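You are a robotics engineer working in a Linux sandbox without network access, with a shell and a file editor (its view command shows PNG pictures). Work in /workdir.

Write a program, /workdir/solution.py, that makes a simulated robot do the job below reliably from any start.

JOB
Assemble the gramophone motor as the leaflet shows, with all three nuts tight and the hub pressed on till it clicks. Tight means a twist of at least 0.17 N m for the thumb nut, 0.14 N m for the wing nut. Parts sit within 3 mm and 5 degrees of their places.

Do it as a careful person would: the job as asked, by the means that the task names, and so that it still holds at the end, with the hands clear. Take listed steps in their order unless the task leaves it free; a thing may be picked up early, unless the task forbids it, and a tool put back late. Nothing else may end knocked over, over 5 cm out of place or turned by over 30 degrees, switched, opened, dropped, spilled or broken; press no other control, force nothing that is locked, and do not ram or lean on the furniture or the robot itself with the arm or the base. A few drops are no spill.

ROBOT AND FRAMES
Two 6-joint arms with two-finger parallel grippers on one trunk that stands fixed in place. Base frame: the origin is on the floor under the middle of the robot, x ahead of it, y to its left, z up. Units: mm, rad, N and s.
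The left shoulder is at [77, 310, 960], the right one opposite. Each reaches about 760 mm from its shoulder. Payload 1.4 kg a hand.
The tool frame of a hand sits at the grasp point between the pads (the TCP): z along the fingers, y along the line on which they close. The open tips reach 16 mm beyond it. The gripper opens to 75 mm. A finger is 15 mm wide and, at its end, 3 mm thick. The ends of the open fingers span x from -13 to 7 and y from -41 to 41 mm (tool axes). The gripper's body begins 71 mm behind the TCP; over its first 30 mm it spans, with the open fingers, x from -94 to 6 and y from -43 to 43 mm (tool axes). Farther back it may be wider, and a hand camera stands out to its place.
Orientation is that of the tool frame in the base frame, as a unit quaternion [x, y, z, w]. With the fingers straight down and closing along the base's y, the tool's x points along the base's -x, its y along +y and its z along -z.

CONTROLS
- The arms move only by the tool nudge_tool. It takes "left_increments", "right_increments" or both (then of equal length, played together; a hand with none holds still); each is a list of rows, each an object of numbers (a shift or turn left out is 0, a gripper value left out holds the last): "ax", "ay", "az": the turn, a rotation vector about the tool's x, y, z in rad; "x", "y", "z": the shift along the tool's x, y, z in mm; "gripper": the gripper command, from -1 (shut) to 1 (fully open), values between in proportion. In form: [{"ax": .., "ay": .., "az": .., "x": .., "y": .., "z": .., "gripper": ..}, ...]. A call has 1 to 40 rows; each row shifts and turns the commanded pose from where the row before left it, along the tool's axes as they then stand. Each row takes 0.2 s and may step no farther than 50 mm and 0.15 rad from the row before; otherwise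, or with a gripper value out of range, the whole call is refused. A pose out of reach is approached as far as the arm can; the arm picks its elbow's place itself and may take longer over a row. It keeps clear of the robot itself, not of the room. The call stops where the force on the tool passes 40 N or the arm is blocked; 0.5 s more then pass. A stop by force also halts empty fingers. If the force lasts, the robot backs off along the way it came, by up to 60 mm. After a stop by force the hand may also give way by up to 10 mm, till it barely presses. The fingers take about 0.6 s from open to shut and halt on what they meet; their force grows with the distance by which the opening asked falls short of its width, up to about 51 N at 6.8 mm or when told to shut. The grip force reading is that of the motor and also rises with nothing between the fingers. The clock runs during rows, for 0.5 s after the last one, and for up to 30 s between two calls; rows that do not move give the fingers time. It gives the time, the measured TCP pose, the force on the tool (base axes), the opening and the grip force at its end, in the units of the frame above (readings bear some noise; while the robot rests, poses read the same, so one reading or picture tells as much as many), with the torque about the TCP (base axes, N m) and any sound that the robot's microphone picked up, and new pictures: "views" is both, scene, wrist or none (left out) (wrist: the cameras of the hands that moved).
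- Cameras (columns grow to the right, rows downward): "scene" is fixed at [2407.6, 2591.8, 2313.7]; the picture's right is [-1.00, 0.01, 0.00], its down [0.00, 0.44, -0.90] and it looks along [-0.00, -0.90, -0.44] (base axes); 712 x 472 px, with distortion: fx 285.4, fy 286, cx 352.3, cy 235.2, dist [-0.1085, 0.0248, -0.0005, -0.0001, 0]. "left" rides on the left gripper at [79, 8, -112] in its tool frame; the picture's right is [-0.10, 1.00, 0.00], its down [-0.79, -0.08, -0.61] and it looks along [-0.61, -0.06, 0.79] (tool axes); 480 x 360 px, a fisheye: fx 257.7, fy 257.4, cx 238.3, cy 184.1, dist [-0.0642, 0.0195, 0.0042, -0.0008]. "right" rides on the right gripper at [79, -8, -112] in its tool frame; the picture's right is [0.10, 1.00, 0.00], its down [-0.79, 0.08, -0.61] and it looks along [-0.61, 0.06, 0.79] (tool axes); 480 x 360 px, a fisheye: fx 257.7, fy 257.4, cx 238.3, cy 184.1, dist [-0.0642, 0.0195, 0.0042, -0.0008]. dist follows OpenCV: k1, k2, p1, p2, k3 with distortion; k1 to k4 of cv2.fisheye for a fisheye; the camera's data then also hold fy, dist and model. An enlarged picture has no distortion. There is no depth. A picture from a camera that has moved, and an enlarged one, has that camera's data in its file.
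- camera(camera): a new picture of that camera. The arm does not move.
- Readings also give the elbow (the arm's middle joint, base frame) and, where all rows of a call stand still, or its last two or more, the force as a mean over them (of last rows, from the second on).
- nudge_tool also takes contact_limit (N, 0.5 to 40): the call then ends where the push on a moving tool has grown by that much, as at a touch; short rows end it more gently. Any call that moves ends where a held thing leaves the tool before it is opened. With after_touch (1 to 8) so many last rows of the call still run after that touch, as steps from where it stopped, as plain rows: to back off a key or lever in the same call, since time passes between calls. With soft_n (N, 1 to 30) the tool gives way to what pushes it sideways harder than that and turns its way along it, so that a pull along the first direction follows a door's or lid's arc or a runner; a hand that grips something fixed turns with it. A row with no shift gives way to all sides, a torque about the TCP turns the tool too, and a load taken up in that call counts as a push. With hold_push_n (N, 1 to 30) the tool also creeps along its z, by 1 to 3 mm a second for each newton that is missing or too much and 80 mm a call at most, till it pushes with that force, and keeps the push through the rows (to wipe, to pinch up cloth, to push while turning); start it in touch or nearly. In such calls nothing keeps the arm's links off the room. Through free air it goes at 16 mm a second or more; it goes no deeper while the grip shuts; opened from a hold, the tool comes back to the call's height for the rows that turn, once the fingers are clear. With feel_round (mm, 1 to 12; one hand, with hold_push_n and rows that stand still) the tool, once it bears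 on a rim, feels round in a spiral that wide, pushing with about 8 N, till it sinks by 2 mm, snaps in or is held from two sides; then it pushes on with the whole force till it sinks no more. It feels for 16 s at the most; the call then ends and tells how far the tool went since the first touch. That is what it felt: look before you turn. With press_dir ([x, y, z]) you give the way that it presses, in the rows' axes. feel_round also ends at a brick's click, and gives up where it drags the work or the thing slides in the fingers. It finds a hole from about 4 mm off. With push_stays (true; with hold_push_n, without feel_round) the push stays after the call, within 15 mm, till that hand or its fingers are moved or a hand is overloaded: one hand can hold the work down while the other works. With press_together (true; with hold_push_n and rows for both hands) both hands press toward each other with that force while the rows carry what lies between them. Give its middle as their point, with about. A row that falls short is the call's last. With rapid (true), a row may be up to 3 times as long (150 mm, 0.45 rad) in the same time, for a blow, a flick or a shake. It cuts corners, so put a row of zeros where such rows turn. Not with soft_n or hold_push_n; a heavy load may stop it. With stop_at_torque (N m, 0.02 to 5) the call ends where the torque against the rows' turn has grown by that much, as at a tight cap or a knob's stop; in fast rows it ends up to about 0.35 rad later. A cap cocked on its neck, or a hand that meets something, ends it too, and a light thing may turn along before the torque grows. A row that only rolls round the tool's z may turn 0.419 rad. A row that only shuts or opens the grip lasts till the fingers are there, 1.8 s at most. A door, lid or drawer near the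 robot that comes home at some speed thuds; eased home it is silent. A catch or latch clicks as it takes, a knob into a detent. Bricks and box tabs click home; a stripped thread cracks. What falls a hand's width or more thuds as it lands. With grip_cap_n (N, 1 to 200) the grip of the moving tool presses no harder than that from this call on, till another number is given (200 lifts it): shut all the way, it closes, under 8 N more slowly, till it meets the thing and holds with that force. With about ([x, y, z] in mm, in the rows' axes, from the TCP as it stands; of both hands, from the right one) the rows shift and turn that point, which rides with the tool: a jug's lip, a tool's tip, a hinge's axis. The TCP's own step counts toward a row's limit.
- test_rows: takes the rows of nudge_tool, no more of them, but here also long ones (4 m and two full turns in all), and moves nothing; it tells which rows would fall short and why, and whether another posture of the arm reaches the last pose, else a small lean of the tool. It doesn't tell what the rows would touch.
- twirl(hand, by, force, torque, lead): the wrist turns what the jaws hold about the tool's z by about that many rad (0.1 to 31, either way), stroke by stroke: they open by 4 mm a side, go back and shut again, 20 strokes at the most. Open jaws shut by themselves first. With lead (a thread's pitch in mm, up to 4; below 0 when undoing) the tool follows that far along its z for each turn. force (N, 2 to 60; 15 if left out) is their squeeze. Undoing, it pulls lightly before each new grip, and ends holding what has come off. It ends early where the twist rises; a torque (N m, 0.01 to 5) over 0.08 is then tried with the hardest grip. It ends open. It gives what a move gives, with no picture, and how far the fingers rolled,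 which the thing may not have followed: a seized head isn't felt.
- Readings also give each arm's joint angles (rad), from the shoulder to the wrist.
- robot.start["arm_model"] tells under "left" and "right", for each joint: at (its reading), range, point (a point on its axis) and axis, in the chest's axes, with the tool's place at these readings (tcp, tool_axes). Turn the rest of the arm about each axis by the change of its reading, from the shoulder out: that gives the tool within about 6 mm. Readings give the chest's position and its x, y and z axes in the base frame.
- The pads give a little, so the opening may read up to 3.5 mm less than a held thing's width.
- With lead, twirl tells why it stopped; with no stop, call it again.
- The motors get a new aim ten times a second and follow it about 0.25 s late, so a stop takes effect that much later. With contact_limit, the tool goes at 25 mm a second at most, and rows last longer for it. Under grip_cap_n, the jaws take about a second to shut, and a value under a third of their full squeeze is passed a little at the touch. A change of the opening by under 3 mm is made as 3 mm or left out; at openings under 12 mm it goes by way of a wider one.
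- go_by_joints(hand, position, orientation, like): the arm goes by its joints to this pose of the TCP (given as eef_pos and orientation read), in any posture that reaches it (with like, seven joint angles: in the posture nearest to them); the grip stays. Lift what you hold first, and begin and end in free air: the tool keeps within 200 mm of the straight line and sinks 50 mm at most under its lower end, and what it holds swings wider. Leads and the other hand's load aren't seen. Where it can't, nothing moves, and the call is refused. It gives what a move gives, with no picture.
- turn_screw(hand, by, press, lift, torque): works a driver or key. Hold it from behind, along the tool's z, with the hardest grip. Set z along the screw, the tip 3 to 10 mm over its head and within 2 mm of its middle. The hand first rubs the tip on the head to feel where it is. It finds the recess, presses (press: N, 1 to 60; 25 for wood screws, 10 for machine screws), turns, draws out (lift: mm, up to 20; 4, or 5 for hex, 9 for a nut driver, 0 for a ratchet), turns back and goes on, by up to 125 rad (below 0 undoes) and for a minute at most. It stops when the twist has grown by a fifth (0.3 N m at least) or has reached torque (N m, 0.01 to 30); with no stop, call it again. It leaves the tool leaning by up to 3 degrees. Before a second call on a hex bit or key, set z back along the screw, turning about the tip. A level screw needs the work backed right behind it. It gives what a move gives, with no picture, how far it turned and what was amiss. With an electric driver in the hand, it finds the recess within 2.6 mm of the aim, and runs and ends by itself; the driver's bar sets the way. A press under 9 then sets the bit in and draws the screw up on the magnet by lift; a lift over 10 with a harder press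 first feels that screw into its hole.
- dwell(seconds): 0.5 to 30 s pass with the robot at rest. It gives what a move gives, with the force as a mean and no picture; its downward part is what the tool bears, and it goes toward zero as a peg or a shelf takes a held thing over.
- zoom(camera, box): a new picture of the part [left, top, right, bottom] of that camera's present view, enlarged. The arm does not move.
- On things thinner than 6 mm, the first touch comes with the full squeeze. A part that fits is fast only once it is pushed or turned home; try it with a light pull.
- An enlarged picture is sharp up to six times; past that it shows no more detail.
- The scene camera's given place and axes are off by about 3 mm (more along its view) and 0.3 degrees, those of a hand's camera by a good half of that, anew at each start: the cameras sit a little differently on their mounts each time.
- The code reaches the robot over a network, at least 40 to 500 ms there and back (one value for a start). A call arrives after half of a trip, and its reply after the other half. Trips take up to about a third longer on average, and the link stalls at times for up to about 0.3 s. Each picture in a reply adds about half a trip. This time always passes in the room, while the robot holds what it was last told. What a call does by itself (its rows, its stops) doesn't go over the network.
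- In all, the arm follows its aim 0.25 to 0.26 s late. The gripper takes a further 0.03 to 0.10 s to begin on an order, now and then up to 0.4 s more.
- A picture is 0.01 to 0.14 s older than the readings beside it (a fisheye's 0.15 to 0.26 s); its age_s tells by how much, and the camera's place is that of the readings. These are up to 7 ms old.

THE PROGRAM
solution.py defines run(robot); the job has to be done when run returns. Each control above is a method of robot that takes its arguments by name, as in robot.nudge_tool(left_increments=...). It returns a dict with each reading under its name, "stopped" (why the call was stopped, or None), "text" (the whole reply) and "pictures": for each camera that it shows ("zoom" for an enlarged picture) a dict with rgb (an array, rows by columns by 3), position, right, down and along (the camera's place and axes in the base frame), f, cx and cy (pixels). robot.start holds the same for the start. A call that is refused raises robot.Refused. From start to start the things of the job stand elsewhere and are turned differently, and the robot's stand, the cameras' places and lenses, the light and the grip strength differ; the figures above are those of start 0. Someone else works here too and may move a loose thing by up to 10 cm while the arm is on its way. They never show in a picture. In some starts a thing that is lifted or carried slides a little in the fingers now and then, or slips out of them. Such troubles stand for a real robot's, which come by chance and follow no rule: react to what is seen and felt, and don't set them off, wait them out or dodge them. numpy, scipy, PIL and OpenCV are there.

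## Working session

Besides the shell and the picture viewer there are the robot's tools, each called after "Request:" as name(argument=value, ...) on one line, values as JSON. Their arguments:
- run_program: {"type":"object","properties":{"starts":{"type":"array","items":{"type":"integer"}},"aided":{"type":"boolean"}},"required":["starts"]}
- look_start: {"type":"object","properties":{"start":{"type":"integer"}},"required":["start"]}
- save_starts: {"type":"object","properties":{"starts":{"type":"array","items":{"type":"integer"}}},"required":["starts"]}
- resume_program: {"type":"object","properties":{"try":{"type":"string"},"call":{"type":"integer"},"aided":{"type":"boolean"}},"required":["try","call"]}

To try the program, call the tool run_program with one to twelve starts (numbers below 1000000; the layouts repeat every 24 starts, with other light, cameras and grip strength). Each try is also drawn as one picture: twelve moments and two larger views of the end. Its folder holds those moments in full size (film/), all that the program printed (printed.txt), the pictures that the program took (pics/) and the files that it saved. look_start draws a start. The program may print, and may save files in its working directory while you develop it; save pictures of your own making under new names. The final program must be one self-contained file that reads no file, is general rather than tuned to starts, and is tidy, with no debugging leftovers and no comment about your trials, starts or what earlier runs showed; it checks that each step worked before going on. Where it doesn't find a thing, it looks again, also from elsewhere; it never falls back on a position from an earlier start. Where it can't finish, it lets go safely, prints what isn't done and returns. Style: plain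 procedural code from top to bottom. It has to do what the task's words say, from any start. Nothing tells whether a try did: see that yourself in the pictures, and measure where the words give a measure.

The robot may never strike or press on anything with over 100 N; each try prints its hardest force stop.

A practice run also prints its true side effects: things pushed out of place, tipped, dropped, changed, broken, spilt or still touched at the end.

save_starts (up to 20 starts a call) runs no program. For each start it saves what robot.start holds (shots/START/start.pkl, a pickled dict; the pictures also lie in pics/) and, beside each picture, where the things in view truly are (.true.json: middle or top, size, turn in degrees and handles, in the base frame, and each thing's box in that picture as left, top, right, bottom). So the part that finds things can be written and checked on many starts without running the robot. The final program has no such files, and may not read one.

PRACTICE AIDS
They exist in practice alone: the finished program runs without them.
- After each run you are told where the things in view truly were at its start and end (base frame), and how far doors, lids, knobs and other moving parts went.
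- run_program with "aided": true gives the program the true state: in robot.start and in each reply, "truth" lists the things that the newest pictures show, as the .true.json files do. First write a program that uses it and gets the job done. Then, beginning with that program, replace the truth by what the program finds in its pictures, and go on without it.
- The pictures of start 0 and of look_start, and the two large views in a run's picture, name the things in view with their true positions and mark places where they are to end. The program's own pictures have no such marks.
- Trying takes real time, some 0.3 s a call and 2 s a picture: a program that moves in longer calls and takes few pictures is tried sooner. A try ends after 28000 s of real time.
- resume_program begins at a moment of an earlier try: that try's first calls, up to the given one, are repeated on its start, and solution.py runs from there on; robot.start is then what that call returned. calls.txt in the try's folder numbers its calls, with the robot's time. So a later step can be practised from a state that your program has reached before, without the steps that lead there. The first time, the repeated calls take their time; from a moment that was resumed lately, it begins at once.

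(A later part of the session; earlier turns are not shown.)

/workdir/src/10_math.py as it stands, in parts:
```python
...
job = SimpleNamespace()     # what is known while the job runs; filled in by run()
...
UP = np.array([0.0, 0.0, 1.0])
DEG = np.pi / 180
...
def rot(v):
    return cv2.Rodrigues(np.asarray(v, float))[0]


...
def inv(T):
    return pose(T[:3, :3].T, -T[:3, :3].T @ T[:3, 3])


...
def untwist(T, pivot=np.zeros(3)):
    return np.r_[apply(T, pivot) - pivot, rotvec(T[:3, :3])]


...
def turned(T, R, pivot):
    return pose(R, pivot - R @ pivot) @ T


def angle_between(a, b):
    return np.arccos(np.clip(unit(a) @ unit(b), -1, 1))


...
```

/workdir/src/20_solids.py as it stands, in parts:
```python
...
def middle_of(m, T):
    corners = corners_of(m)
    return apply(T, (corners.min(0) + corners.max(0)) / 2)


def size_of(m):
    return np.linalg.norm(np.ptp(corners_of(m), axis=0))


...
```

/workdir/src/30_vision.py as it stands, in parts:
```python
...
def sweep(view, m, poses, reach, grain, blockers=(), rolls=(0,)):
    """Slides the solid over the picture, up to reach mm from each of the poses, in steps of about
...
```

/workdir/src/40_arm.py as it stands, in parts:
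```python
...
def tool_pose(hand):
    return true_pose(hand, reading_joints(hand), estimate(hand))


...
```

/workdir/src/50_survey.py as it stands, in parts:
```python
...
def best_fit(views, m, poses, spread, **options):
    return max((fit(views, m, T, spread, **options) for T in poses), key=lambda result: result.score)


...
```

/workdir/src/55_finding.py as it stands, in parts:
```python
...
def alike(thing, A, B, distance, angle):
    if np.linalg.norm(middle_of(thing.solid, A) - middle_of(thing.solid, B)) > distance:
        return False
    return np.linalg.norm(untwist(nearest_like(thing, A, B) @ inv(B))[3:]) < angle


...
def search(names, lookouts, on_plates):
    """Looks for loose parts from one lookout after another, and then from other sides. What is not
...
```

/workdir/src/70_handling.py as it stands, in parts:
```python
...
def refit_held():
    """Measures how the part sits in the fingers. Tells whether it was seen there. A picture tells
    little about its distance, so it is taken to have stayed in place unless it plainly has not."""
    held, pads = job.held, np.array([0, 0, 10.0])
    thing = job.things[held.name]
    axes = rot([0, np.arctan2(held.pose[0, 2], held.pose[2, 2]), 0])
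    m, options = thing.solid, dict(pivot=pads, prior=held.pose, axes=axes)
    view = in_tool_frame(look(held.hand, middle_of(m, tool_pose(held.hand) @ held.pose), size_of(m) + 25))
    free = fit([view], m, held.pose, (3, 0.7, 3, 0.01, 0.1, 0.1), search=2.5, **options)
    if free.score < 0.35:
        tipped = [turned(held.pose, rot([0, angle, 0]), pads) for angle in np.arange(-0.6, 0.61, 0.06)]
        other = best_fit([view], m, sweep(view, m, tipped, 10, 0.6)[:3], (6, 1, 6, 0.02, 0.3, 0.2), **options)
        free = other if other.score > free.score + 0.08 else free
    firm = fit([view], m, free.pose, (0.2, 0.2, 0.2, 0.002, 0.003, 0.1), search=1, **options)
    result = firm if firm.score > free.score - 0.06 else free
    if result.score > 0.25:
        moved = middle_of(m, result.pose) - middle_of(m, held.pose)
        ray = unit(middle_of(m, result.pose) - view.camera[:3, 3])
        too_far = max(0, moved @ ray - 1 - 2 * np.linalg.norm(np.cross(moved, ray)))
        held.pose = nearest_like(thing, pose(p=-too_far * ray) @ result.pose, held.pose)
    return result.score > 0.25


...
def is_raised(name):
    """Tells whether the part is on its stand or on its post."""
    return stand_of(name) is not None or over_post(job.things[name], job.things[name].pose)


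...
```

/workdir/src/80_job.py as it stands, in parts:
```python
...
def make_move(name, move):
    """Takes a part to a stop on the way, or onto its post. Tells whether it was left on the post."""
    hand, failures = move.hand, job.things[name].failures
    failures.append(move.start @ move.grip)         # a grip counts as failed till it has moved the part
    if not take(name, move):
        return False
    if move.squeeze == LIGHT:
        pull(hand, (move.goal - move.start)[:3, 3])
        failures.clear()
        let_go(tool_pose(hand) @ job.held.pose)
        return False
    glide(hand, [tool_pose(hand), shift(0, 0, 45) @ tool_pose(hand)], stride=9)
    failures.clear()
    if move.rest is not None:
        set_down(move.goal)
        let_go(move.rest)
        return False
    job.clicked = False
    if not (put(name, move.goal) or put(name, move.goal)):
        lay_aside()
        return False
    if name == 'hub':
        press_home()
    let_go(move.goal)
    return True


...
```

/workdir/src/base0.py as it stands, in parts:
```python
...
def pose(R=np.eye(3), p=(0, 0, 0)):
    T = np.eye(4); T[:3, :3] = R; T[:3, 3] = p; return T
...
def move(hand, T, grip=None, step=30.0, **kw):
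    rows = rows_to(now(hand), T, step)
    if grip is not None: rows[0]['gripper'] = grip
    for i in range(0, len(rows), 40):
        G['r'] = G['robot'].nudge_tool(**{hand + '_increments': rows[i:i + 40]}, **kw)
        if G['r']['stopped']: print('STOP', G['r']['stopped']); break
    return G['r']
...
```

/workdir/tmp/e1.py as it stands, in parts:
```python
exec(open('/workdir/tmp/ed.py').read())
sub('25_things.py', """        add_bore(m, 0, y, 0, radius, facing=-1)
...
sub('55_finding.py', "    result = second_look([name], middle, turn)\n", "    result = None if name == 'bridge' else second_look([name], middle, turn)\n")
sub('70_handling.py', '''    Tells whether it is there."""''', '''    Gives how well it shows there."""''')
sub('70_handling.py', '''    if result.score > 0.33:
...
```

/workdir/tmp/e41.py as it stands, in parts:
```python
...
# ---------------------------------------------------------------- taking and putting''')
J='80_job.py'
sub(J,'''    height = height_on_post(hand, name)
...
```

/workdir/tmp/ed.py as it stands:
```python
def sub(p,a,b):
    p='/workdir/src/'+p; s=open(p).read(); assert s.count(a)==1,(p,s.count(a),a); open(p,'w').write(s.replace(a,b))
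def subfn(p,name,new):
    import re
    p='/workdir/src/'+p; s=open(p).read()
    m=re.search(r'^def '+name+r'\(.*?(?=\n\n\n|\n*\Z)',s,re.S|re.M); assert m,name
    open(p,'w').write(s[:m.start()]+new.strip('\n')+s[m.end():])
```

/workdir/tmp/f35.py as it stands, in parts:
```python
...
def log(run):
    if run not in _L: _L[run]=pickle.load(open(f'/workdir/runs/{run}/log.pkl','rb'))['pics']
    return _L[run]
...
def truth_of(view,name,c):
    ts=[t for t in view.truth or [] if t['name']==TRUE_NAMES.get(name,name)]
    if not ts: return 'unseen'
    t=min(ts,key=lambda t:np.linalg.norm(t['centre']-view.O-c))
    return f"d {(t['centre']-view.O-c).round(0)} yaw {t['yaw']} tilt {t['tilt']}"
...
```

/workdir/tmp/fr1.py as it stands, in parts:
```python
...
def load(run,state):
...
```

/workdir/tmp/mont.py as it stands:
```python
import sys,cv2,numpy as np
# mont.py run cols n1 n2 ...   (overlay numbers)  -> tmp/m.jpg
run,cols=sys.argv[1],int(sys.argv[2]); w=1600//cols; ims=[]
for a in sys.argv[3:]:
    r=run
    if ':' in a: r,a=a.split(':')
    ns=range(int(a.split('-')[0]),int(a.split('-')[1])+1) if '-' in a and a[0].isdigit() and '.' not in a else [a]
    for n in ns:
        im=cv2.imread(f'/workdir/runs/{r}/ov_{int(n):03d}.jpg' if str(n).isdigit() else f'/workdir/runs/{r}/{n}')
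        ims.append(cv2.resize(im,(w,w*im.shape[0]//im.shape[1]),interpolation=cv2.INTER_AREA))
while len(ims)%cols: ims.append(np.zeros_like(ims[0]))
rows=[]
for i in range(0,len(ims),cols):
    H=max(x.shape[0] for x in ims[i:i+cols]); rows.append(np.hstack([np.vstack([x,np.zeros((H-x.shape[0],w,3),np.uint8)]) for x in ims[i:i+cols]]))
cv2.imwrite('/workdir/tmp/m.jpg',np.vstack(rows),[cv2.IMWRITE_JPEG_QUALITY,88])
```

```bash
cd /workdir && tmp/g 050_start189 512 700 "PLAN|held|touch_down|ASIDE|eased|took" 210 | cut -c1-200
```

```text
[512] PLAN wing nut right cost 16.4 leans -2 -1 from [-177.42 -141.4 -4.58] w42 to [-79.5 -219. 7.5] head 0 tilt 124 
[520] took wing nut True gap 40.9 grip force 52.5
[523] ov152 held wing nut True score 0.63 moved [-1. -0.2 -0.8 -1.6 -0. -1.1] gap 40.7 [-76.8 -218. 41.9] head 3 tilt 124 d [3. 1. 1.] yaw 93.0 tilt 123
[528] PLAN wing nut right cost 12.3 leans 54 -40 from [-79.5 -219. 7.47] w42 to [-79.5 -219. 10.5] head 120 tilt 0 
[535] took wing nut True gap 40.9 grip force 52.8
[538] ov155 held wing nut True score 0.67 moved [0.8 0.1 0.2 -0.1 -0.2 0.1] gap 40.8 [-82.5 -217.9 45.9] head 120 tilt 30 d [3. 2. 0.] yaw -151.0 tilt 31
[543] PLAN wing nut right cost 1.3 leans 20 20 from [-79.5 -219. 10.5] w42 to SEAT
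[551] took wing nut True gap 40.8 grip force 52.6
[554] ov158 held wing nut True score 0.62 moved [-0.1 0. -0.1 -0.2 -0. -0.9] gap 40.8 [0.8 48.1 129.2] head -134 tilt 0 d [0. -2. -0.] yaw -46.0 tilt 3
[560] touch_down False goal [-7.14 50.42 116.88]
[561] ov161 held wing nut True score 0.60 moved [-0. -0. 0. 0.1 -0. 0. ] gap 40.8 [-5.3 53.2 115.3] head -135 tilt 1 d [0. -2. 1.] yaw -47.0 tilt 3
[568] touch_down True goal [-2.97 47.07 116.5 ]
[569] ov163 held wing nut True score 0.62 moved [-0.1 -0. 0. 0.1 -0.2 0.1] gap 40.8 [-0.1 49.7 112.8] head -135 tilt 1 d [-1. 0. 1.] yaw -46.0 tilt 4
[576] touch_down False goal [-2.59 47.52 116.5 ]
[577] ov165 held wing nut True score 0.62 moved [0. 0. 0. 0.1 -0.1 0.1] gap 40.8 [-0.5 50.2 112.9] head -135 tilt 1 d [0. -0. 1.] yaw -46.0 tilt 4
[583] touch_down False goal [-1.35 48.78 116.53]
[584] ov167 held wing nut True score 0.63 moved [-0. 0. 0. 0.1 -0.1 0.2] gap 40.8 [1. 51.9 115.5] head -135 tilt 1 d [-1. -1. 1.] yaw -46.0 tilt 4
[591] touch_down False goal [-3.56 45.63 116.64]
[592] ov169 held wing nut True score 0.62 moved [-0. 0. 0. 0.1 -0. 0. ] gap 40.8 [-1.7 48.1 115.9] head -135 tilt 1 d [-0. -0. 0.] yaw -46.0 tilt 4
[600] touch_down False goal [-2.62 46.46 116.98]
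[601] ov171 held wing nut True score 0.60 moved [-0.1 -0. 0. 0. -0.3 -0.1] gap 40.8 [-0.2 50.1 113.2] head -135 tilt 1 d [-1. -0. 1.] yaw -46.0 tilt 5
[608] touch_down False goal [-3.3 47.47 116.98]
[609] ov173 held wing nut True score 0.58 moved [-0.1 0. 0.1 0. -0.4 0.1] gap 40.8 [-1. 50.6 113.1] head -135 tilt 1 d [0. -1. 1.] yaw -46.0 tilt 5
[616] touch_down False goal [-1.54 46.47 117.04]
[617] ov175 held wing nut True score 0.61 moved [-0. 0. 0. 0.1 -0.2 0.1] gap 40.8 [-0.1 50.2 113.5] head -135 tilt 1 d [-1. -1. 1.] yaw -46.0 tilt 5
[623] touch_down False goal [0.09 48.81 117.07]
[624] ov177 held wing nut True score 0.61 moved [-0. 0. 0. 0. -0.2 0. ] gap 40.8 [2.6 52.5 116.1] head -135 tilt 1 d [-1. -1. -0.] yaw -46.0 tilt 5
[632] touch_down False goal [-4.64 44.24 117.3 ]
[633] ov179 held wing nut True score 0.60 moved [0. -0.1 0. 0. -0.1 0. ] gap 40.8 [-1.7 47.9 114.3] head -135 tilt 1 d [-0. -1. 1.] yaw -45.0 tilt 5
[638] ov181 held wing nut True score 0.62 moved [-0. 0.1 -0. 0. -0.1 0.1] gap 40.8 [-0.8 50.9 129.7] head -135 tilt 0 d [-0. -1. 0.] yaw -45.0 tilt 3
[648] touch_down False goal [-5.59 49.42 117.46]
[649] ov184 held wing nut True score 0.62 moved [0. -0.1 0. 0. -0.1 0. ] gap 40.8 [-3.2 52.2 115.4] head -135 tilt 1 d [0. -2. 1.] yaw -46.0 tilt 4
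[658] touch_down False goal [-3.44 47.72 116.84]
[659] ov186 held wing nut True score 0.61 moved [-0.1 0. -0. -0. -0.2 -0.1] gap 40.8 [-0.4 50.7 113.1] head -135 tilt 1 d [0. -2. 1.] yaw -45.0 tilt 5
[663] touch_down False goal [-3.21 47.95 116.8 ]
[664] ov188 held wing nut True score 0.59 moved [0. -0. 0. 0. -0.2 0.1] gap 40.8 [-1.5 49.3 114.7] head -135 tilt 1 d [-1. -1. 0.] yaw -45.0 tilt 4
[670] touch_down False goal [-1.68 49.29 116.83]
[671] ov190 held wing nut True score 0.60 moved [0. 0. -0. -0. -0. -0.] gap 40.8 [0.2 50.5 112.9] head -135 tilt 1 d [-0. -1. 1.] yaw -46.0 tilt 4
[677] touch_down False goal [-3.04 48.57 116.84]
[678] ov192 held wing nut True score 0.63 moved [-0.1 0.1 0.2 0.5 -3.6 0.4] gap 40.8 [-1.2 52. 113. ] head -135 tilt 4 d [0. -2. 1.] yaw -45.0 tilt 6
[684] touch_down True goal [-2.12 49.01 117.16]
[685] ov194 held wing nut True score 0.61 moved [0.2 0. -0.2 0.1 0.2 0.5] gap 40.8 [0.4 51.7 112.3] head -135 tilt 1 d [-0. -2. 1.] yaw -45.0 tilt 0
[687] eased 0.6
```

```bash
cd /workdir && tmp/g 050_start172 476 546 "PLAN|held|touch_down|HEIGHT|eased|took|lowered" 210 | cut -c1-200; tmp/g 050_start168 208 277 "PLAN|held|touch_down|HEIGHT|eased|took|lowered|wiggled|refit" 210 | cut -c1-200
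```

```text
[476] ov144 HEIGHT right thumb nut -0.2 score 0.49 [0.4 -100.1 92.7] head -62 tilt 0 d [-0. 0. 0.] yaw 112.0 tilt 0
[476] PLAN pawl right cost 1.7 leans 5 5 from [-127.21 37.86 5.26] w11 to SEAT
[484] took pawl True gap 9.3 grip force 57.5
[487] ov147 held pawl True score 0.56 moved [0.5 0.1 0.3 0. -0. 0.1] gap 9.3 [1.9 24.5 116.4] head 167 tilt 0 d [-1. -1. 1.] yaw -90.0 tilt 1
[492] touch_down True goal [9.53 22.85 104.66]
[493] lowered, height -1.4
[498] ov151 HEIGHT pawl -1.4 score 0.59 [4.1 25. 89.7] head 172 tilt 0 d [-0. -1. 1.] yaw -85.0 tilt 0
[498] PLAN pawl right cost 3.0 leans 10 10 from [4.11 25.01 89.67] w11 to SEAT
[505] took pawl True gap 9.6 grip force 57.0
[508] ov154 held pawl True score 0.51 moved [0.4 0.1 0.2 0.1 0.1 0.5] gap 9.6 [2.7 24.5 114. ] head 166 tilt 0 d [0. -3. -1.] yaw -90.0 tilt 1
[515] touch_down True goal [6.47 24.91 104.83]
[516] lowered, height -0.9
[521] ov158 HEIGHT pawl -1.2 score 0.63 [3.9 25. 89.8] head 171 tilt 0 d [-1. -1. 1.] yaw -85.0 tilt 0
[521] PLAN pawl right cost 3.0 leans 10 10 from [3.94 24.97 89.82] w11 to SEAT
[530] took pawl True gap 9.6 grip force 57.0
[533] ov161 held pawl True score 0.52 moved [-0. 0.1 -0. 0.4 0. 2. ] gap 9.6 [2.4 25.7 115.8] head 165 tilt 0 d [1. -2. -1.] yaw -91.0 tilt 0
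[540] touch_down True goal [8.03 24.61 104.7 ]
[541] lowered, height -1.0
[546] ov165 HEIGHT pawl -1.0 score 0.67 [3.7 25.6 90. ] head 168 tilt 0 d [-1. -2. 1.] yaw -88.0 tilt 0
[546] PLAN ratchet left cost 2.5 leans 30 30 from [93.63 170.57 4.05] w38 to SEAT
[208] ov80 HEIGHT brake -0.9 score 0.61 [-29. -59.1 45.6] head 0 tilt 0 d [-0. 0. 0.] yaw -90.0 tilt 0
[208] PLAN left pillar right cost 1.9 leans 30 30 from [23.49 -203.6 39. ] w16 to SEAT
[210] ov81 refit right left pillar score 0.77/435 moved [-1. 2.3 0.8 -0.4 1. -0. ] [22.5 -201.3 39.8] head 15 tilt 1 d [2. 1. -1.] yaw -90.0 tilt 0
[212] ov82 refit right left pillar score 0.78/435 moved [-0.2 1.1 0.5 -0.3 0.4 0.1] [22.3 -200.2 40.3] head 15 tilt 2 d [3. 0. -1.] yaw -90.0 tilt 0
[214] took left pillar True gap 14.1 grip force 51.4
[217] ov83 held left pillar True score 0.51 moved [-1.9 0.5 6.7 1. 18.4 -0.6] gap 13.8 [5.3 96.5 148.5] head 74 tilt 18 d [-2. -5. -25.] yaw -38.0 tilt 2
[227] touch_down True goal [0.03 94.05 69.21]
[233] wiggled z 89.0 slack 54.1
[235] wiggled z 88.2 slack 65.8
[236] lowered, height 22.4
[241] ov87 HEIGHT left pillar 20.0 score 0.55 [0.4 99.9 67. ] head 75 tilt 0 d [2. 12. -20.] yaw -35.0 tilt 0
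[244] ov89 HEIGHT left pillar 10.0 score 0.29 [-0.8 100.4 57. ] head 75 tilt 0 d [3. 12. -10.] yaw -35.0 tilt 0
[247] ov91 HEIGHT left pillar None score 0.09 [-0.5 100.4 46.1] head 75 tilt 0 d [3. 12. 1.] yaw -35.0 tilt 0
[247] PLAN left pillar left cost 1.1 leans 15 15 from [-0.81 100.39 57.01] w16 to SEAT
[250] ov92 refit left left pillar score 0.69/434 moved [-1.2 13.8 -4.8 -0.1 -0.3 -0. ] [-2. 114.2 52.3] head -23 tilt 1 d [4. -2. -5.] yaw -35.0 tilt 0
[250] took left pillar False gap 36.3 grip force 0.1
[250] PLAN left pillar left cost 1.2 leans 15 15 from [-2.05 114.19 52.25] w16 to SEAT
[254] ov94 refit left left pillar score 0.63/429 moved [-0.7 -2.3 -0.6 0.8 0.2 -0.2] [1.4 110.8 46.5] head -75 tilt 1 d [1. 1. 0.] yaw -35.0 tilt 0
[256] took left pillar True gap 15.0 grip force 50.7
[259] ov95 held left pillar True score 0.73 moved [-0.2 -0. -0. -0.2 0.1 0.1] gap 15.0 [1.4 100.5 149.7] head -90 tilt 1 d [1. 1. 0.] yaw -50.0 tilt 1
[264] touch_down True goal [-0.27 101.39 63.99]
[267] wiggled z 132.3 slack 23.2
[269] wiggled z 131.6 slack 29.4
[271] wiggled z 130.9 slack 35.6
[272] lowered, height 69.8
[277] ov99 HEIGHT left pillar -1.1 score 0.70 [0.4 100.7 45.9] head -90 tilt 0 d [-0. -1. 1.] yaw -59.0 tilt 0
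[277] PLAN right pillar right cost 1.0 leans 0 0 from [22.88 -263.59 39. ] w16 to SEAT
```

```bash
cd /workdir && tmp/f 050_start168 208 240 170; python3 tmp/mont.py 050_start168 3 81-86
```

```text
[208 t=308] ov80 HEIGHT brake -0.9 score 0.61 [-29. -59.1 45.6] head 0 tilt 0 TRUE [-29. -59. 46.] d [-0. 0. 0.] yaw -90.0 tilt 0
[208 t=308] checkpoint brake
[208 t=308] PLAN left pillar right cost 1.9 leans 30 30 from [23.49 -203.6 39. ] w16 to SEAT
[209 t=311] travel right miss [0.4 -0.1 -4.8 0. 0.3 0.1] gap 36.0 
[210 t=311] ov81 refit right left pillar score 0.77/435 moved [-1. 2.3 0.8 -0.4 1. -0. ] [22.5 -201.3 39.8] head 15 tilt 1 TRUE [25. -200. 39.] d [2. 1. -1.] yaw -90.0 ti
[212 t=312] ov82 refit right left pillar score 0.78/435 moved [-0.2 1.1 0.5 -0.3 0.4 0.1] [22.3 -200.2 40.3] head 15 tilt 2 TRUE [25. -200. 39.] d [3. 0. -1.] yaw -90.0 t
[213 t=314] steer drop 0.0 miss [-0.9 0.2 -2.4 -0. 0. -0.3] z 59.4 slack 1.6 Fz 0.0
[214 t=315] took left pillar True gap 14.1 grip force 51.4
[216 t=320] travel right miss [-4.6 5.6 -2.9 0.1 0.4 1. ] gap 13.8 weight 0.9
[217 t=320] ov83 held left pillar True score 0.51 moved [-1.9 0.5 6.7 1. 18.4 -0.6] gap 13.8 [5.3 96.5 148.5] head 74 tilt 18 TRUE [3. 91. 124.] d [-2. -5. -25.] yaw -38.
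[218 t=320] ov84 bed_offset right score 0.70/460 moved [1.9 2.3 1.6 -0.2 -0.1 -0.1] 
[219 t=322] steer drop 0.0 miss [-3.2 3.8 7.8 5.5 -0.4 1.4] z 157.0 slack -4.3 Fz -0.3
[220 t=322] ov85 bed_offset right score 0.66/530 moved [-0.4 0.4 0.4 -0. -0.1 -0.1] 
[221 t=323] steer drop 0.3 miss [-3.6 3.6 0.8 2.2 0.3 0.9] z 156.3 slack -4.3 Fz 0.7
[222 t=324] steer drop 0.3 miss [-3.7 2.7 0.3 0.9 0.4 0.9] z 156.0 slack -4.2 Fz -0.2
[223 t=325] steer drop 0.3 miss [-3.4 1.2 -0.2 0.3 0.6 0.6] z 156.3 slack -3.6 Fz 1.6
[224 t=326] steer drop 0.3 miss [-3.1 1.4 0. 0.2 0.7 0.4] z 156.3 slack -3.3 Fz -1.0
[225 t=326] steer drop 0.3 miss [-3. 1.2 0.2 0.2 0.7 0.4] z 156.0 slack -3.3 Fz -0.3
[226 t=327] steer drop 0.3 miss [-3. 1.1 0.2 0.1 0.6 0.3] z 155.9 slack -3.2 Fz -0.9
[227 t=329] steer drop 6.6 miss [19.2 -6.9 12.1 -0.6 -3.3 -2.4] z 143.8 slack 1.3 Fz 0.3
[227 t=329] touch_down True goal [0.03 94.05 69.21]
[233 t=344] wiggled z 89.0 slack 54.1
[235 t=348] wiggled z 88.2 slack 65.8
[236 t=350] lowered, height 22.4
[240 t=354] ov86 bed_offset right score 0.58/866 moved [2. -1.5 2.6 -0.3 -0.4 -0.5] 
```

View /workdir/tmp/m.jpg

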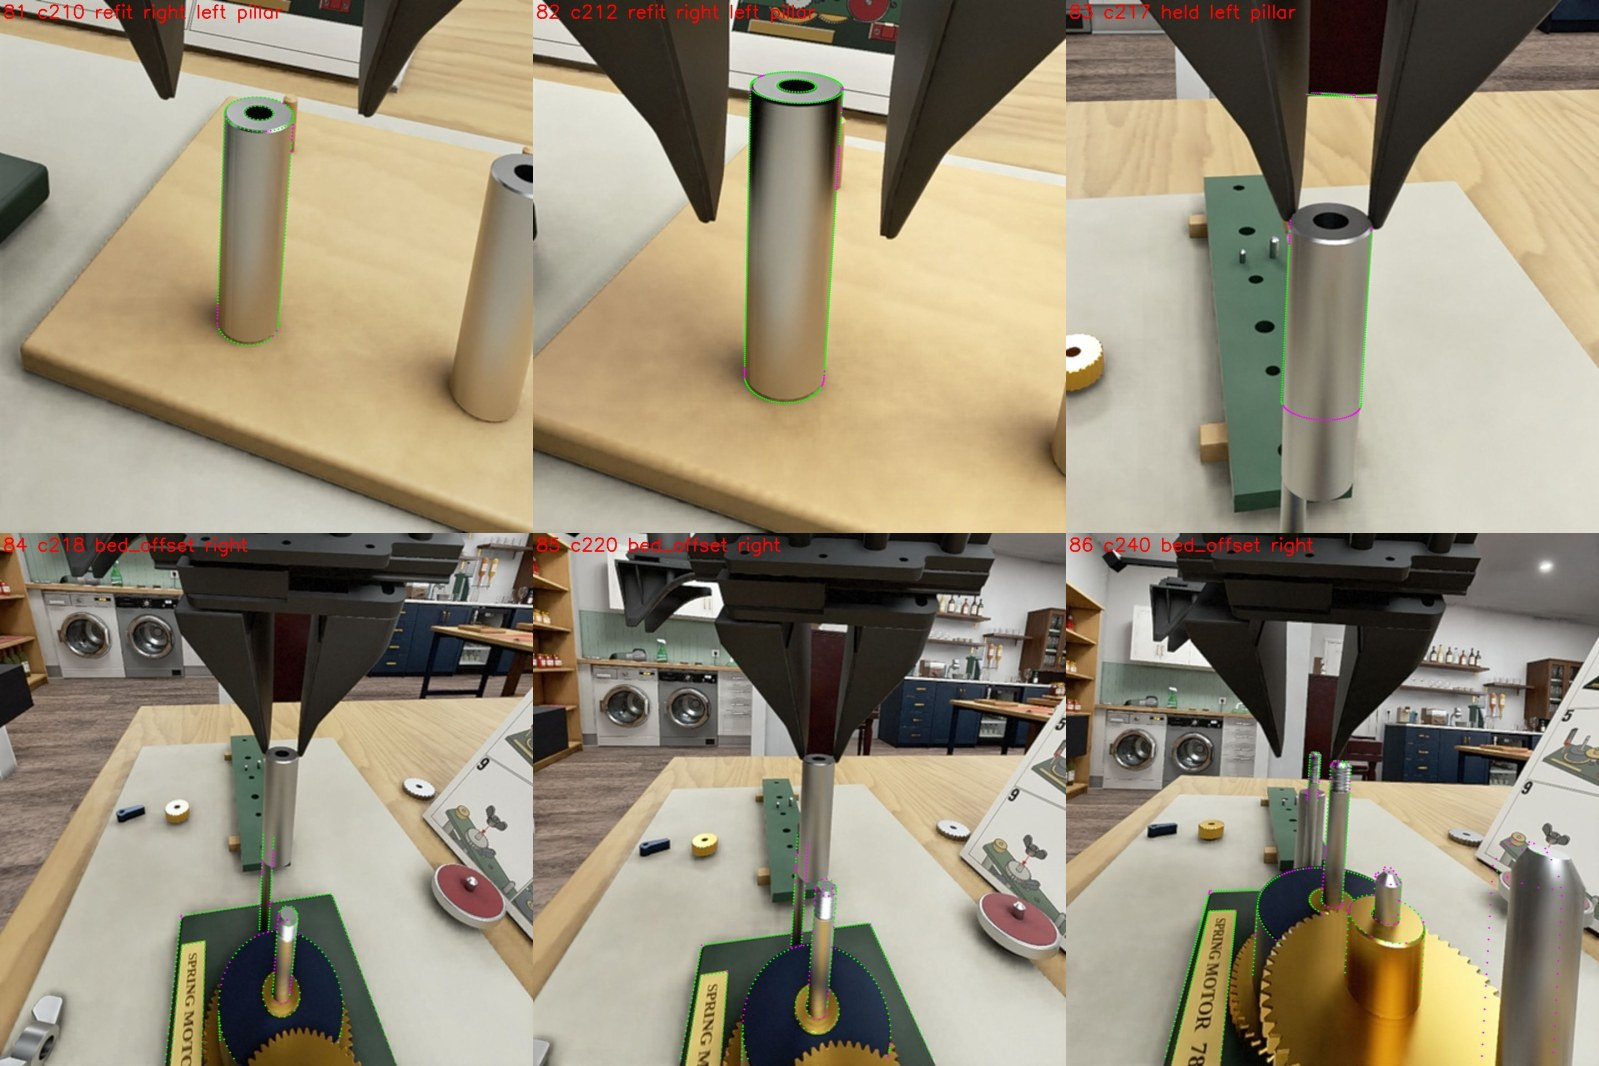

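```bash
cd /workdir && cat tmp/f35.py; cat > tmp/t50.py <<'E'
import re,glob,numpy as np
n=0
for f in sorted(glob.glob('/workdir/runs/0[345]*/printed.txt')):
    first=False
    for l in open(f):
        if ' took ' in l and 'True' in l: first=True
        m=re.search(r'\[(\d+) .*ov(\d+) held (.*?) (True|False) score (\S+) moved \[(.*?)\].* tilt (\d+) TRUE.* d \[(.*?)\].*tilt (\d+)',l)
        if m and first:
            first=False; n+=1
            mv=np.array(m[6].split(),float); d=np.array(m[8].split(),float)
            if np.linalg.norm(mv[:3])>3 or abs(mv[3:]).max()>6 or abs(d[2])>4 or abs(int(m[7])-int(m[9]))>5: print(f.split('/')[-2],m[1],'ov'+m[2],m[3],m[4],m[5],mv,d,m[7],m[9])
print(n)
E
python3 tmp/t50.py | cut -c1-170 | tail -40
```

```text
exec(open('/workdir/tmp/dev.py').read())
import re
TRUE_NAMES = {'barrel': 'spring barrel', 'spindle': 'turntable spindle', 'brake': 'speed brake', 'left pillar': 'pillar', 'right pillar': 'pillar', 'bridge': 'motor bridge',
              'left thumb nut': 'thumb nut', 'right thumb nut': 'thumb nut', 'ratchet': 'ratchet wheel', 'hub': 'turntable hub'}
_L={}
def log(run):
    if run not in _L: _L[run]=pickle.load(open(f'/workdir/runs/{run}/log.pkl','rb'))['pics']
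    return _L[run]
def origin(run):
    for p in log(run):
        for t in p['truth'] or []:
            if t['name']=='motor bed': return np.array([t['centre'][0],t['centre'][1],752.])
def base_things():
    parts, stands = make_parts(), make_stands()
    job.parts, job.stands, job.things = list(parts), list(stands), {**parts, **stands}
    for name, m in (('bed', make_bed()), ('board', make_board()), ('unexplored', make_unexplored())):
        job.things[name] = SimpleNamespace(solid=m, pose=np.eye(4), fixed=name == 'bed')
    job.unex=job.things['unexplored']
base_things()
def load(run,call,mirror=False):
    i,p=[(i,p) for i,p in enumerate(log(run)) if p['call']==call][0]
    fn=sorted([x for x in glob.glob(f'/workdir/runs/{run}/pics/*.png') if '/000_' not in x],key=lambda x:int(x.split('/')[-1].split('_')[0]))[i]
    job.things['unexplored']=job.unex
    for n in list(job.things):
        if n in p['poses']: job.things[n].pose,job.things[n].fixed=p['poses'][n]
        else: del job.things[n]
    if p['wide']:
        import json
        raw=cv2.imread(fn)[:,:,::-1]
        j=json.load(open(fn[:-3]+'json'))
        job.lenses={p['hand']:j}
        f, centre = 330.0, (560.0, 300.0)
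        u, v = np.meshgrid(np.arange(1120.0), np.arange(520.0))
        source = fisheye_pixels(p['hand'], np.dstack([u - centre[0], v - centre[1], np.full(u.shape, f)]))
        rgb = cv2.remap(np.ascontiguousarray(raw), source.astype(np.float32), None, cv2.INTER_CUBIC, borderMode=cv2.BORDER_REPLICATE)
    else: rgb=np.ascontiguousarray(cv2.imread(fn)[:,:,::-1])
    view=make_view(rgb,p['f'],p['centre'],p['camera']); view.tool=p['tool']; view.hand=p['hand']
    view.blockers=[(make_hand(p['gap']),view.tool)]
    if p['wide']:
        fm=source-(239.5,179.5); view.keep*=(abs(fm)<(238,178)).all(2)&(np.linalg.norm(fm,axis=2)<262)
    view.truth=p['truth']; view.O=origin(run)
    return view
def truth_of(view,name,c):
    ts=[t for t in view.truth or [] if t['name']==TRUE_NAMES.get(name,name)]
    if not ts: return 'unseen'
    t=min(ts,key=lambda t:np.linalg.norm(t['centre']-view.O-c))
    return f"d {(t['centre']-view.O-c).round(0)} yaw {t['yaw']} tilt {t['tilt']}"
def ids(run):
    out=[]
    for l in open(f'/workdir/runs/{run}/printed.txt'):
        m=re.match(r'\[(\d+) .*identify (left|right) .*?\[\s*([-\d. ]+)\] -> (.*)',l)
        if m: out.append((int(m[1]),np.array(m[3].split(),float),m[4].strip()))
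    return out
037_start68 462 ov141 wing nut True 0.50 [-1.2  0.6 -4.6  0.6 18.8  1.5] [ 1.  1. -0.] 92 93
038_start76 194 ov79 brake True 0.46 [ 0.7  0.2 -0.8 -0.6  6.7  0.2] [ 3. -1. -6.] 6 0
038_start79 529 ov156 pawl True 0.80 [-1.4 -0.2  3.  -0.1 -2.5  0.2] [-0. -2.  0.] 18 16
038_start80 530 ov144 pawl True 0.50 [ 0.6 -0.3  0.2 -2.3  0.  -6.4] [ 0. -0.  0.] 0 0
038_start81 262 ov98 bridge True 0.82 [ 1.9  0.2  3.4 -0.   0.1  0.2] [ 0.  0. -1.] 0 0
038_start81 301 ov109 left thumb nut True 0.58 [-5.3  0.2  6.1 -0.8 -2.1  0.5] [ 1.  1. -1.] 2 3
038_start84 336 ov140 right pillar True 0.56 [-1.7  0.5  4.3  0.3  0.7  0. ] [0. 2. 3.] 1 1
038_start84 503 ov176 pawl True 0.59 [-0.9  0.4  3.  -0.1  2.  -0.4] [ 1. -6.  2.] 2 0
038_start86 202 ov85 left pillar True 0.65 [-1.2  0.4  4.9  0.2  6.7 -0.1] [ 2. -2. -2.] 7 2
038_start86 244 ov96 right pillar True 0.62 [-2.8  0.4  3.7  0.1  0.7  0. ] [3. 2. 4.] 1 1
038_start93 541 ov156 wing nut True 0.58 [-1.6  0.2  4.1  0.6 -2.8  0.6] [0. 1. 4.] 3 1
039_start104 218 ov89 right pillar True 0.59 [-1.6  0.4  2.7  0.   0.1  0. ] [0. 0. 2.] 0 1
039_start107 454 ov140 pawl True 0.59 [-3.3  0.2  4.8  0.1  5.1 -0.2] [2. 3. 4.] 5 1
039_start107 1180 ov487 wing nut True 0.53 [ 2.5 -0.6 -3.9 -6.2 -1.2 -3.9] [ 4. -1. -0.] 2 1
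039_start118 463 ov143 wing nut True 0.70 [ 1.3  0.1 -1.1 -0.  -7.8 -0.3] [ 4.  0. -1.] 90 90
039_start118 478 ov146 wing nut True 0.65 [ 2.4 -0.  -2.6  0.4  0.4  0.7] [ 1.  1. -1.] 0 1
039_start99 214 ov86 right pillar True 0.60 [-1.7  0.2  2.5  0.1  0.8  0. ] [1. 0. 2.] 1 1
040_start124 114 ov52 barrel True 0.61 [ 1.   0.4  4.7  0.1  2.  -0. ] [ 0. -1. -4.] 3 1
040_start125 410 ov135 pawl True 0.47 [ 1.7  0.6 -0.3 -0.7  1.5 -8.4] [ 0. -1. -1.] 2 1
040_start126 415 ov133 pawl True 0.53 [ 1.1 -0.2  0.5 -1.6 -0.  -6.3] [ 0. -0.  1.] 1 1
040_start128 357 ov119 left thumb nut True 0.37 [-2.8  0.5  2.6  0.6  6.8 -0.7] [ 2. -5. -8.] 89 95
040_start96 411 ov128 pawl True 0.56 [ 2.7 -0.  -2.  -0.9  2.6 -4.8] [-0. -1. -2.] 3 1
040_start97 243 ov94 left pillar True 0.56 [-0.5  0.6  6.3  1.7 19.  -1. ] [  3.  -5. -25.] 19 2
040_start97 286 ov106 left pillar True 0.70 [ 7.  -0.4 -5.2  0.1  1.4 -0. ] [1. 2. 0.] 1 0
041_start127 427 ov3 pawl True 0.61 [ -0.9  -0.9  -0.7 -11.    4.2  -2. ] [-1.  1. -1.] 34 35
048_start150 305 ov113 left thumb nut True 0.58 [-8.8  0.1  3.1  0.8  9.  -0.5] [ 1. -2. -1.] 9 8
048_start153 304 ov111 left thumb nut True 0.64 [-4.7  0.3  1.9  0.4 -0.1 -0.2] [ 1.  1. -2.] 1 1
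048_start154 245 ov91 bridge True 0.78 [ 1.7 -0.1  4.6 -0.   0.1  0.2] [ 2. -0. -0.] 0 0
048_start157 465 ov144 wing nut True 0.58 [ 1.1 -0.4 -3.3 -4.4 -1.2 -2.6] [ 1.  0. -1.] 1 2
048_start158 342 ov111 left thumb nut True 0.58 [ 1.9  0.1  8.3  1.6  2.7 -0.3] [ 1. -1. -0.] 3 3
048_start161 365 ov120 right thumb nut True 0.61 [-3.6  0.1  0.1  0.  -1.3 -0. ] [ 2.  1. -2.] 1 2
048_start165 337 ov108 right thumb nut True 0.48 [ 3.6  0.1 -1.1  0.   4.  -0. ] [ 1. -1. -1.] 4 2
050_start168 217 ov83 left pillar True 0.51 [-1.9  0.5  6.7  1.  18.4 -0.6] [ -2.  -5. -25.] 18 2
050_start168 524 ov154 pawl True 0.56 [ 2.4 -0.1 -2.3 -1.   2.4 -5.2] [-0.  0. -2.] 3 1
050_start169 433 ov135 pawl True 0.56 [ 2.6 -0.1 -2.9 -1.   2.4 -5.9] [ 1. -1. -2.] 3 1
050_start174 281 ov103 left thumb nut True 0.42 [ 3.2 -0.4  0.  -0.2 -1.5 -0. ] [ 0. -2.  1.] 1 5
050_start185 238 ov94 right pillar True 0.53 [-0.9  0.   3.4  0.   1.2  0. ] [ 1. -0.  1.] 1 0
050_start185 307 ov113 left thumb nut True 0.67 [-6.   0.1  2.3  1.4  8.7 -0.7] [ 1. -2. -1.] 9 8
050_start191 469 ov147 pawl True 0.51 [ 1.8  0.  -1.1 -1.5  2.  -6.1] [-1. -0. -2.] 2 1
1190
```

```bash
cd /workdir && tmp/g 040_start97 232 330 "PLAN|took|held|HEIGHT|FIND|stand|HEARD|STOP|travel" 150 | head -30; python3 - <<'E'
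import pickle,numpy as np
for run,c in (('050_start168',214),('040_start97',240)):
    L=pickle.load(open(f'/workdir/runs/{run}/log.pkl','rb'))['moves']
    for m in L:
        if c-1<=m['call']<=c+2:
            r=m['rep']; print(m['call'],len(m['args'].get('right_increments',[])),r['right_eef_pos'],r['right_ft_force'],r['right_finger_gap'],r['right_gripper_force'],r.get('heard'))
E
```

```text
[234] ov91 HEIGHT brake 0.0 score 0.61 [-28.9 -59.2 46.5] head 0 tilt 0 d [-0. 0. -1.] yaw -90.0 tilt 0
[234] PLAN left pillar right cost 1.9 leans 30 30 from [25.49 -200.83 39. ] to SEAT
[235] travel right miss [-1.2 0.6 -4. 0.1 0.2 -0.1] gap 36.0 
[241] took left pillar True gap 13.8 grip force 55.1
[242] travel right miss [-2.2 3. -1.5 0.4 0.4 0.6] gap 13.8 weight 1.5
[243] ov94 held left pillar True score 0.56 moved [-0.5 0.6 6.3 1.7 19. -1. ] gap 13.8 [2.3 97.4 146.8] head 74 tilt 19 d [3. -5. -25.] yaw -37.0 tilt
[266] ov98 HEIGHT left pillar 20.0 score 0.54 [-0.2 100.6 67. ] head 75 tilt 0 d [2. 9. -20.] yaw -34.0 tilt 0
[267] travel right miss [-0.2 -0.3 0.2 -0.4 0.1 -0.2] gap 75.0 
[269] ov100 HEIGHT left pillar 9.9 score 0.31 [-1.5 100.5 56.9] head 75 tilt 1 d [4. 9. -10.] yaw -34.0 tilt 0
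[270] travel right miss [4.1 3.5 4.5 0.1 -0.6 -0.2] gap 75.0 
[272] ov102 HEIGHT left pillar None score 0.11 [0.4 99.6 47.5] head 75 tilt 0 d [2. 10. -1.] yaw -34.0 tilt 0
[272] PLAN left pillar left cost 1.3 leans 16 15 from [-1.51 100.54 56.92] to SEAT
[274] travel left miss [-1.8 1.7 -2. 0.4 0.3 0.2] gap 36.4 
[275] took left pillar False gap 36.4 grip force 0.1
[275] PLAN left pillar left cost 1.3 leans 15 15 from [-4.17 113.34 54.68] to SEAT
[276] travel left miss [2.3 1.4 2.1 -0.3 -0.1 -0.1] gap 36.4 
[284] took left pillar True gap 14.0 grip force 55.5
[285] travel left miss [-1.5 -1.2 -0.5 0.1 0.2 -0.4] gap 14.0 weight 0.6
[286] ov106 held left pillar True score 0.70 moved [7. -0.4 -5.2 0.1 1.4 -0. ] gap 14.0 [0.8 109.4 152. ] head -90 tilt 1 d [1. 2. 0.] yaw -61.0 tilt 
[298] ov110 HEIGHT left pillar 0.4 score 0.60 [-0.1 101.5 47.4] head -90 tilt 0 d [0. -2. -0.] yaw -62.0 tilt 0
[298] PLAN right pillar right cost 1.1 leans 0 0 from [25.27 -260.83 39. ] to SEAT
[300] travel right miss [1.9 -0.7 -1.5 0.1 0.3 -0. ] gap 36.0 
[301] FIND right pillar [25.27 -260.83 39. ]
[302] travel right miss [0.7 -1.7 2.1 0.1 -0.4 -0.2] gap 75.0 
[303] ov112 stand peg board True score 0.69 [71.5 -235.1 15.2] head -5 tilt 0 d [-2. 0. -0.] yaw -94.0 tilt 0
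[303] took right pillar False gap 75.0 grip force 0.0
[303] PLAN right pillar right cost 1.1 leans 0 0 from [31.67 -231.85 39. ] to SEAT
[304] travel right miss [-0.1 0.6 -2.1 -0.2 0.3 0.4] gap 36.0 
[310] took right pillar True gap 15.0 grip force 54.9
[311] travel right miss [-0.9 1.6 2.5 -0.1 -0.4 -0.2] gap 15.0 weight 0.6
213 2 [491.0, -232.6, 813.3] [-1.4, -0.2, 0.0] 30.0 0.0 None
214 1 [491.4, -232.7, 813.4] [0.4, 0.3, 1.8] 14.1 51.4 None
215 7 [491.4, -232.9, 854.9] [-2.3, -0.5, -2.4] 13.8 50.9 None
216 13 [467.6, 66.4, 927.4] [-0.2, -0.8, -0.6] 13.8 51.3 None
239 2 [489.1, -234.3, 808.4] [-3.6, -1.1, 2.1] 30.0 0.0 None
240 1 [489.1, -234.3, 808.6] [-1.2, -1.0, 1.0] 14.2 54.9 None
241 7 [489.3, -234.6, 849.9] [3.5, 0.2, -2.6] 13.8 55.1 None
242 13 [466.2, 57.8, 920.9] [0.2, -2.4, 0.2] 13.8 54.7 None
```

```bash
cd /workdir && cat tmp/dev.py | head -20; python3 - <<'E'
exec(open('/workdir/tmp/ed.py').read())
sub('70_handling.py','''    if free.score < 0.35:
        tipped = [turned(held.pose, rot([0, angle, 0]), pads) for angle in np.arange(-0.6, 0.61, 0.06)]
        other = best_fit([view], m, sweep(view, m, tipped, 10, 0.6)[:3], (6, 1, 6, 0.02, 0.3, 0.2), **options)
        free = other if other.score > free.score + 0.08 else free
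''','''    if free.score < 0.35 or not alike(thing, free.pose, held.pose, 2, 0.05):
        down = -tool_pose(held.hand)[2, :3]
        guesses = [turned(held.pose, rot([0, angle, 0]), pads) for angle in np.arange(-0.6, 0.61, 0.06)]
        guesses += [pose(p=drop * down) @ held.pose for drop in np.arange(5, min(size_of(m) / 2, 36), 5)]
        other = best_fit([view], m, sweep(view, m, guesses, 10, 0.6)[:3], (6, 1, 6, 0.02, 0.3, 0.2), **options)
        free = other if other.score > free.score + 0.08 else free
''')
E
cat > tmp/t51.py <<'E'
exec(open('/workdir/tmp/f35.py').read())
import sys,time
np.set_printoptions(precision=1,suppress=True)
for f in sorted(sum([glob.glob(f'/workdir/runs/{a}*/printed.txt') for a in sys.argv[1:]],[])):
    run=f.split('/')[-2]
    for l in open(f):
        m=re.search(r'\[(\d+) .*ov(\d+) held (.*?) (True|False) score (\S+) moved \[(.*?)\].* tilt (\d+) TRUE.* d \[(.*?)\].*tilt (\d+)',l)
        if not m: continue
        mv=np.array(m[6].split(),float); d=np.array(m[8].split(),float)
        if not (np.linalg.norm(mv[:3])>1.7 or abs(mv[3:]).max()>2.5 or abs(d[2])>4): continue
        try: v=load(run,int(m[1]))
        except Exception as e: continue
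        p=[p for p in log(run) if p['call']==int(m[1])][0]
        job.held=SimpleNamespace(**p['held']); b=job.held.pose
        look=lambda *a: v; tool_pose=lambda h: v.tool
        t=time.time(); refit_held(); t=time.time()-t
        th=job.things[job.held.name]; T=v.tool@job.held.pose
        new=untwist(job.held.pose@inv(b),np.array([0,0,10.]))*[1,1,1,57.3,57.3,57.3]
        if abs(new-mv).max()>0.8: print(run,m[1],m[3],m[5],mv,d,m[7],'->',new,truth_of(v,m[3],middle_of(th.solid,T)),'my',round(angle_between(T[:3,2],UP)/DEG),f'{t:.1f}s')
E
OMP_NUM_THREADS=1 python3 tmp/t51.py 038 039 040 048 050 2>&1 | cut -c1-220 | tail -30
```

```text
import sys,pickle,time,json,glob
for _f in sorted(glob.glob('/workdir/src/[1-8][0-9]_*.py')): exec(compile(open(_f).read(),_f,'exec'))
np.set_printoptions(precision=2,suppress=True,linewidth=200)
def cam_pose(p):
    u,_,vt=np.linalg.svd(np.array([p['right'],p['down'],p['along']],float).T); return pose(u@vt,p['position'])
def rpose(r,h): return pose(Rotation.from_quat(r[h+'_orientation']).as_matrix(),r[h+'_eef_pos'])
def pview(p,cam=None): return make_view(p['rgb'],p['f'],(p['cx'],p['cy']),cam_pose(p) if cam is None else cam)
def sheet(ims,cols,out,w=None):
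    w=w or ims[0].shape[1]
    ims=[cv2.resize(np.ascontiguousarray(i),(w,w*i.shape[0]//i.shape[1]),interpolation=cv2.INTER_AREA) for i in ims]
    H=max(i.shape[0] for i in ims); ims=[np.vstack([i,np.zeros((H-i.shape[0],w,3),np.uint8)]) for i in ims]
    while len(ims)%cols: ims.append(np.zeros_like(ims[0]))
    cv2.imwrite(out,np.vstack([np.hstack(ims[i:i+cols]) for i in range(0,len(ims),cols)]))
def draw(view,items,k=2,text='',gamma=0.75,blockers=()):
    im=cv2.resize((255*(view.rgb[:,:,::-1]/255.)**gamma).astype(np.uint8),None,fx=k,fy=k,interpolation=cv2.INTER_CUBIC)
    for i,(m,T) in enumerate(items):
        e=outline(view,m,T,[o for j,o in enumerate(items) if j!=i]+list(blockers),spacing=4)
        if not len(e): continue
        uv=in_picture(view,e,T)[0]; w=matches(view,e,T,1.3)[2]
        for p,ww in zip(uv,w): cv2.circle(im,tuple(np.round(((p+0.5)*k-0.5)*8).astype(int)),8,(0,255,0) if ww>0.3 else (255,0,255),-1,cv2.LINE_AA,3)
040_start128 357 left thumb nut 0.37 [-2.8  0.5  2.6  0.6  6.8 -0.7] [ 2. -5. -8.] 89 -> [-4.3  0.8  3.4  1.3  0.1 -1.5] d [ 2. -4. -6.] yaw 2.0 tilt 95 my 95 0.2s
040_start97 243 left pillar 0.56 [-0.5  0.6  6.3  1.7 19.  -1. ] [  3.  -5. -25.] 19 -> [16.4 -0.2 21.7  0.5  1.3 -0.3] d [ 3. -1. -1.] yaw -37.0 tilt 2 my 2 0.1s
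050_start168 217 left pillar 0.51 [-1.9  0.5  6.7  1.  18.4 -0.6] [ -2.  -5. -25.] 18 -> [14.5  0.1 20.6  0.2  0.8 -0.1] d [-2. -1. -2.] yaw -38.0 tilt 2 my 1 0.1s
050_start172 647 wing nut 0.65 [0.4 0.3 0.2 2.6 0.  1.5] [ 3. -2.  2.] 0 -> [-0.1 -0.1 -0.1 -1.3  0.  -0.7] d [ 3. -2.  1.] yaw 28.0 tilt 0 my 1 0.1s
```

```bash
cd /workdir && python3 - <<'E'
exec(open('/workdir/tmp/ed.py').read())
sub('80_job.py','''    hand, failures = move.hand, job.things[name].failures
''','''    hand, failures, was_raised = move.hand, job.things[name].failures, is_raised(name)
''')
sub('80_job.py','''    failures.clear()
    if move.rest is not None:''','''    failures.clear()
    if was_raised:
        refit_held()                                # if it has slid, it may not be clear of its peg yet
    if move.rest is not None:''')
E
cat > tmp/t52.py <<'E'
import re,glob,numpy as np,sys
for f in sorted(sum([glob.glob(f'/workdir/runs/{a}*/printed.txt') for a in sys.argv[1:]],[])):
    out=[]; td=None
    for l in open(f):
        m=re.search(r'touch_down (True|False) goal \[(.*?)\]',l)
        if m: td=(m[1],np.array(m[2].split(),float))
        s=re.search(r'steer drop.* z (\S+) slack',l)
        if s: z=float(s[1])
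        m=re.search(r'held wing nut .*gap \S+ \[(.*?)\].*TRUE \[(.*?)\].*tilt (\d+)',l)
        if m and td:
            t=np.array(m[2].split(),float)
            out.append(f"{'+' if td[0]=='True' else '-'}{td[1][2]+11-z:.1f}({t[0]:.0f},{t[1]-50:.0f},{t[2]-112:.0f},t{m[3]})")
        if 'held' in l or 'PLAN' in l: td=None
    print(f.split('/')[-2][-3:],' '.join(out))
E
python3 tmp/t52.py 048 050
```

```text
150 +3.0(-3,1,4,t2) -0.8(0,-4,4,t1) -0.7(0,-2,4,t1) -0.9(1,0,3,t1) +3.4(0,0,1,t0)
153 -0.4(-1,2,4,t1) -0.4(-2,0,4,t2) -0.4(-3,-1,4,t1) +3.2(0,0,1,t0)
154 +3.1(-3,2,4,t1) +3.6(0,0,1,t0)
155 
156 -2.7(-2,2,4,t2) -0.4(-2,-2,4,t2) +3.2(0,0,1,t0)
157 -0.5(4,2,4,t2) -0.1(-1,2,4,t2) -2.1(0,0,3,t2) +3.3(0,0,2,t4) +3.7(0,0,1,t0)
158 +3.5(-6,-1,4,t0) -0.4(2,-2,4,t0) +3.2(0,0,1,t0)
159 -2.3(-4,2,4,t1) +3.4(0,0,1,t0)
161 -2.7(-2,1,4,t1) -2.6(0,0,2,t4) +3.3(0,0,2,t3)
165 
166 -1.9(-4,2,4,t2) -0.6(-1,-2,4,t2) +3.3(0,0,1,t0)
167 -2.5(-3,1,4,t1) -0.3(-1,-3,4,t0) +3.4(0,0,1,t0)
168 -2.8(-4,2,4,t1) -0.3(0,-3,4,t1) +3.2(0,0,1,t0)
169 +3.1(-4,2,4,t0) +3.1(0,0,1,t0)
170 -1.1(-3,0,4,t0) +3.2(0,0,1,t0)
171 -0.9(-3,1,4,t2) +3.1(0,-1,2,t5)
172 -0.6(1,0,3,t2) --0.2(3,-1,4,t4) -0.6(0,-2,4,t4) -0.8(2,0,4,t3) -0.9(-2,-1,4,t3) +3.1(0,0,2,t5) -3.0(-1,0,2,t6) +3.5(0,0,1,t0)
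174 -2.7(-3,1,4,t0) -0.8(1,-2,4,t1) -0.7(1,-1,4,t1) -2.6(0,0,2,t4) -2.3(1,0,4,t2) -2.3(0,-2,4,t2) +3.6(0,0,2,t4)
175 +3.2(-3,-1,4,t1) +3.5(0,0,1,t0)
178 +3.5(-3,2,4,t1) -0.2(0,-2,4,t1) -0.1(-1,-2,4,t1) +3.2(0,0,1,t0)
185 +4.5(-1,0,2,t3) --0.3(-2,-1,4,t1) +3.3(0,0,1,t0)
189 -0.5(-5,1,4,t3) +3.1(-1,0,2,t4) -2.8(0,0,2,t4) --0.1(0,1,4,t4) --0.3(-2,-2,4,t4) -2.9(-1,0,2,t5) -2.7(-1,0,2,t5) -2.1(-1,-1,2,t5) --0.0(2,1,4,t5) -2.1(-2,-3,3,t5) -0.7(-3,0,4,t4) -2.5(0,-1,2,t5) -1.0(-2,-2,3,t4) -2.7(0,0,2,t4) -2.2(-1,0,2,t6) +3.4(0,0,1,t0)
190 -0.9(-4,1,4,t2) -2.1(0,-2,4,t2) +3.3(0,0,2,t4)
191 -2.4(-3,2,4,t2) -0.3(0,-2,4,t1) +3.6(0,0,1,t0)
```

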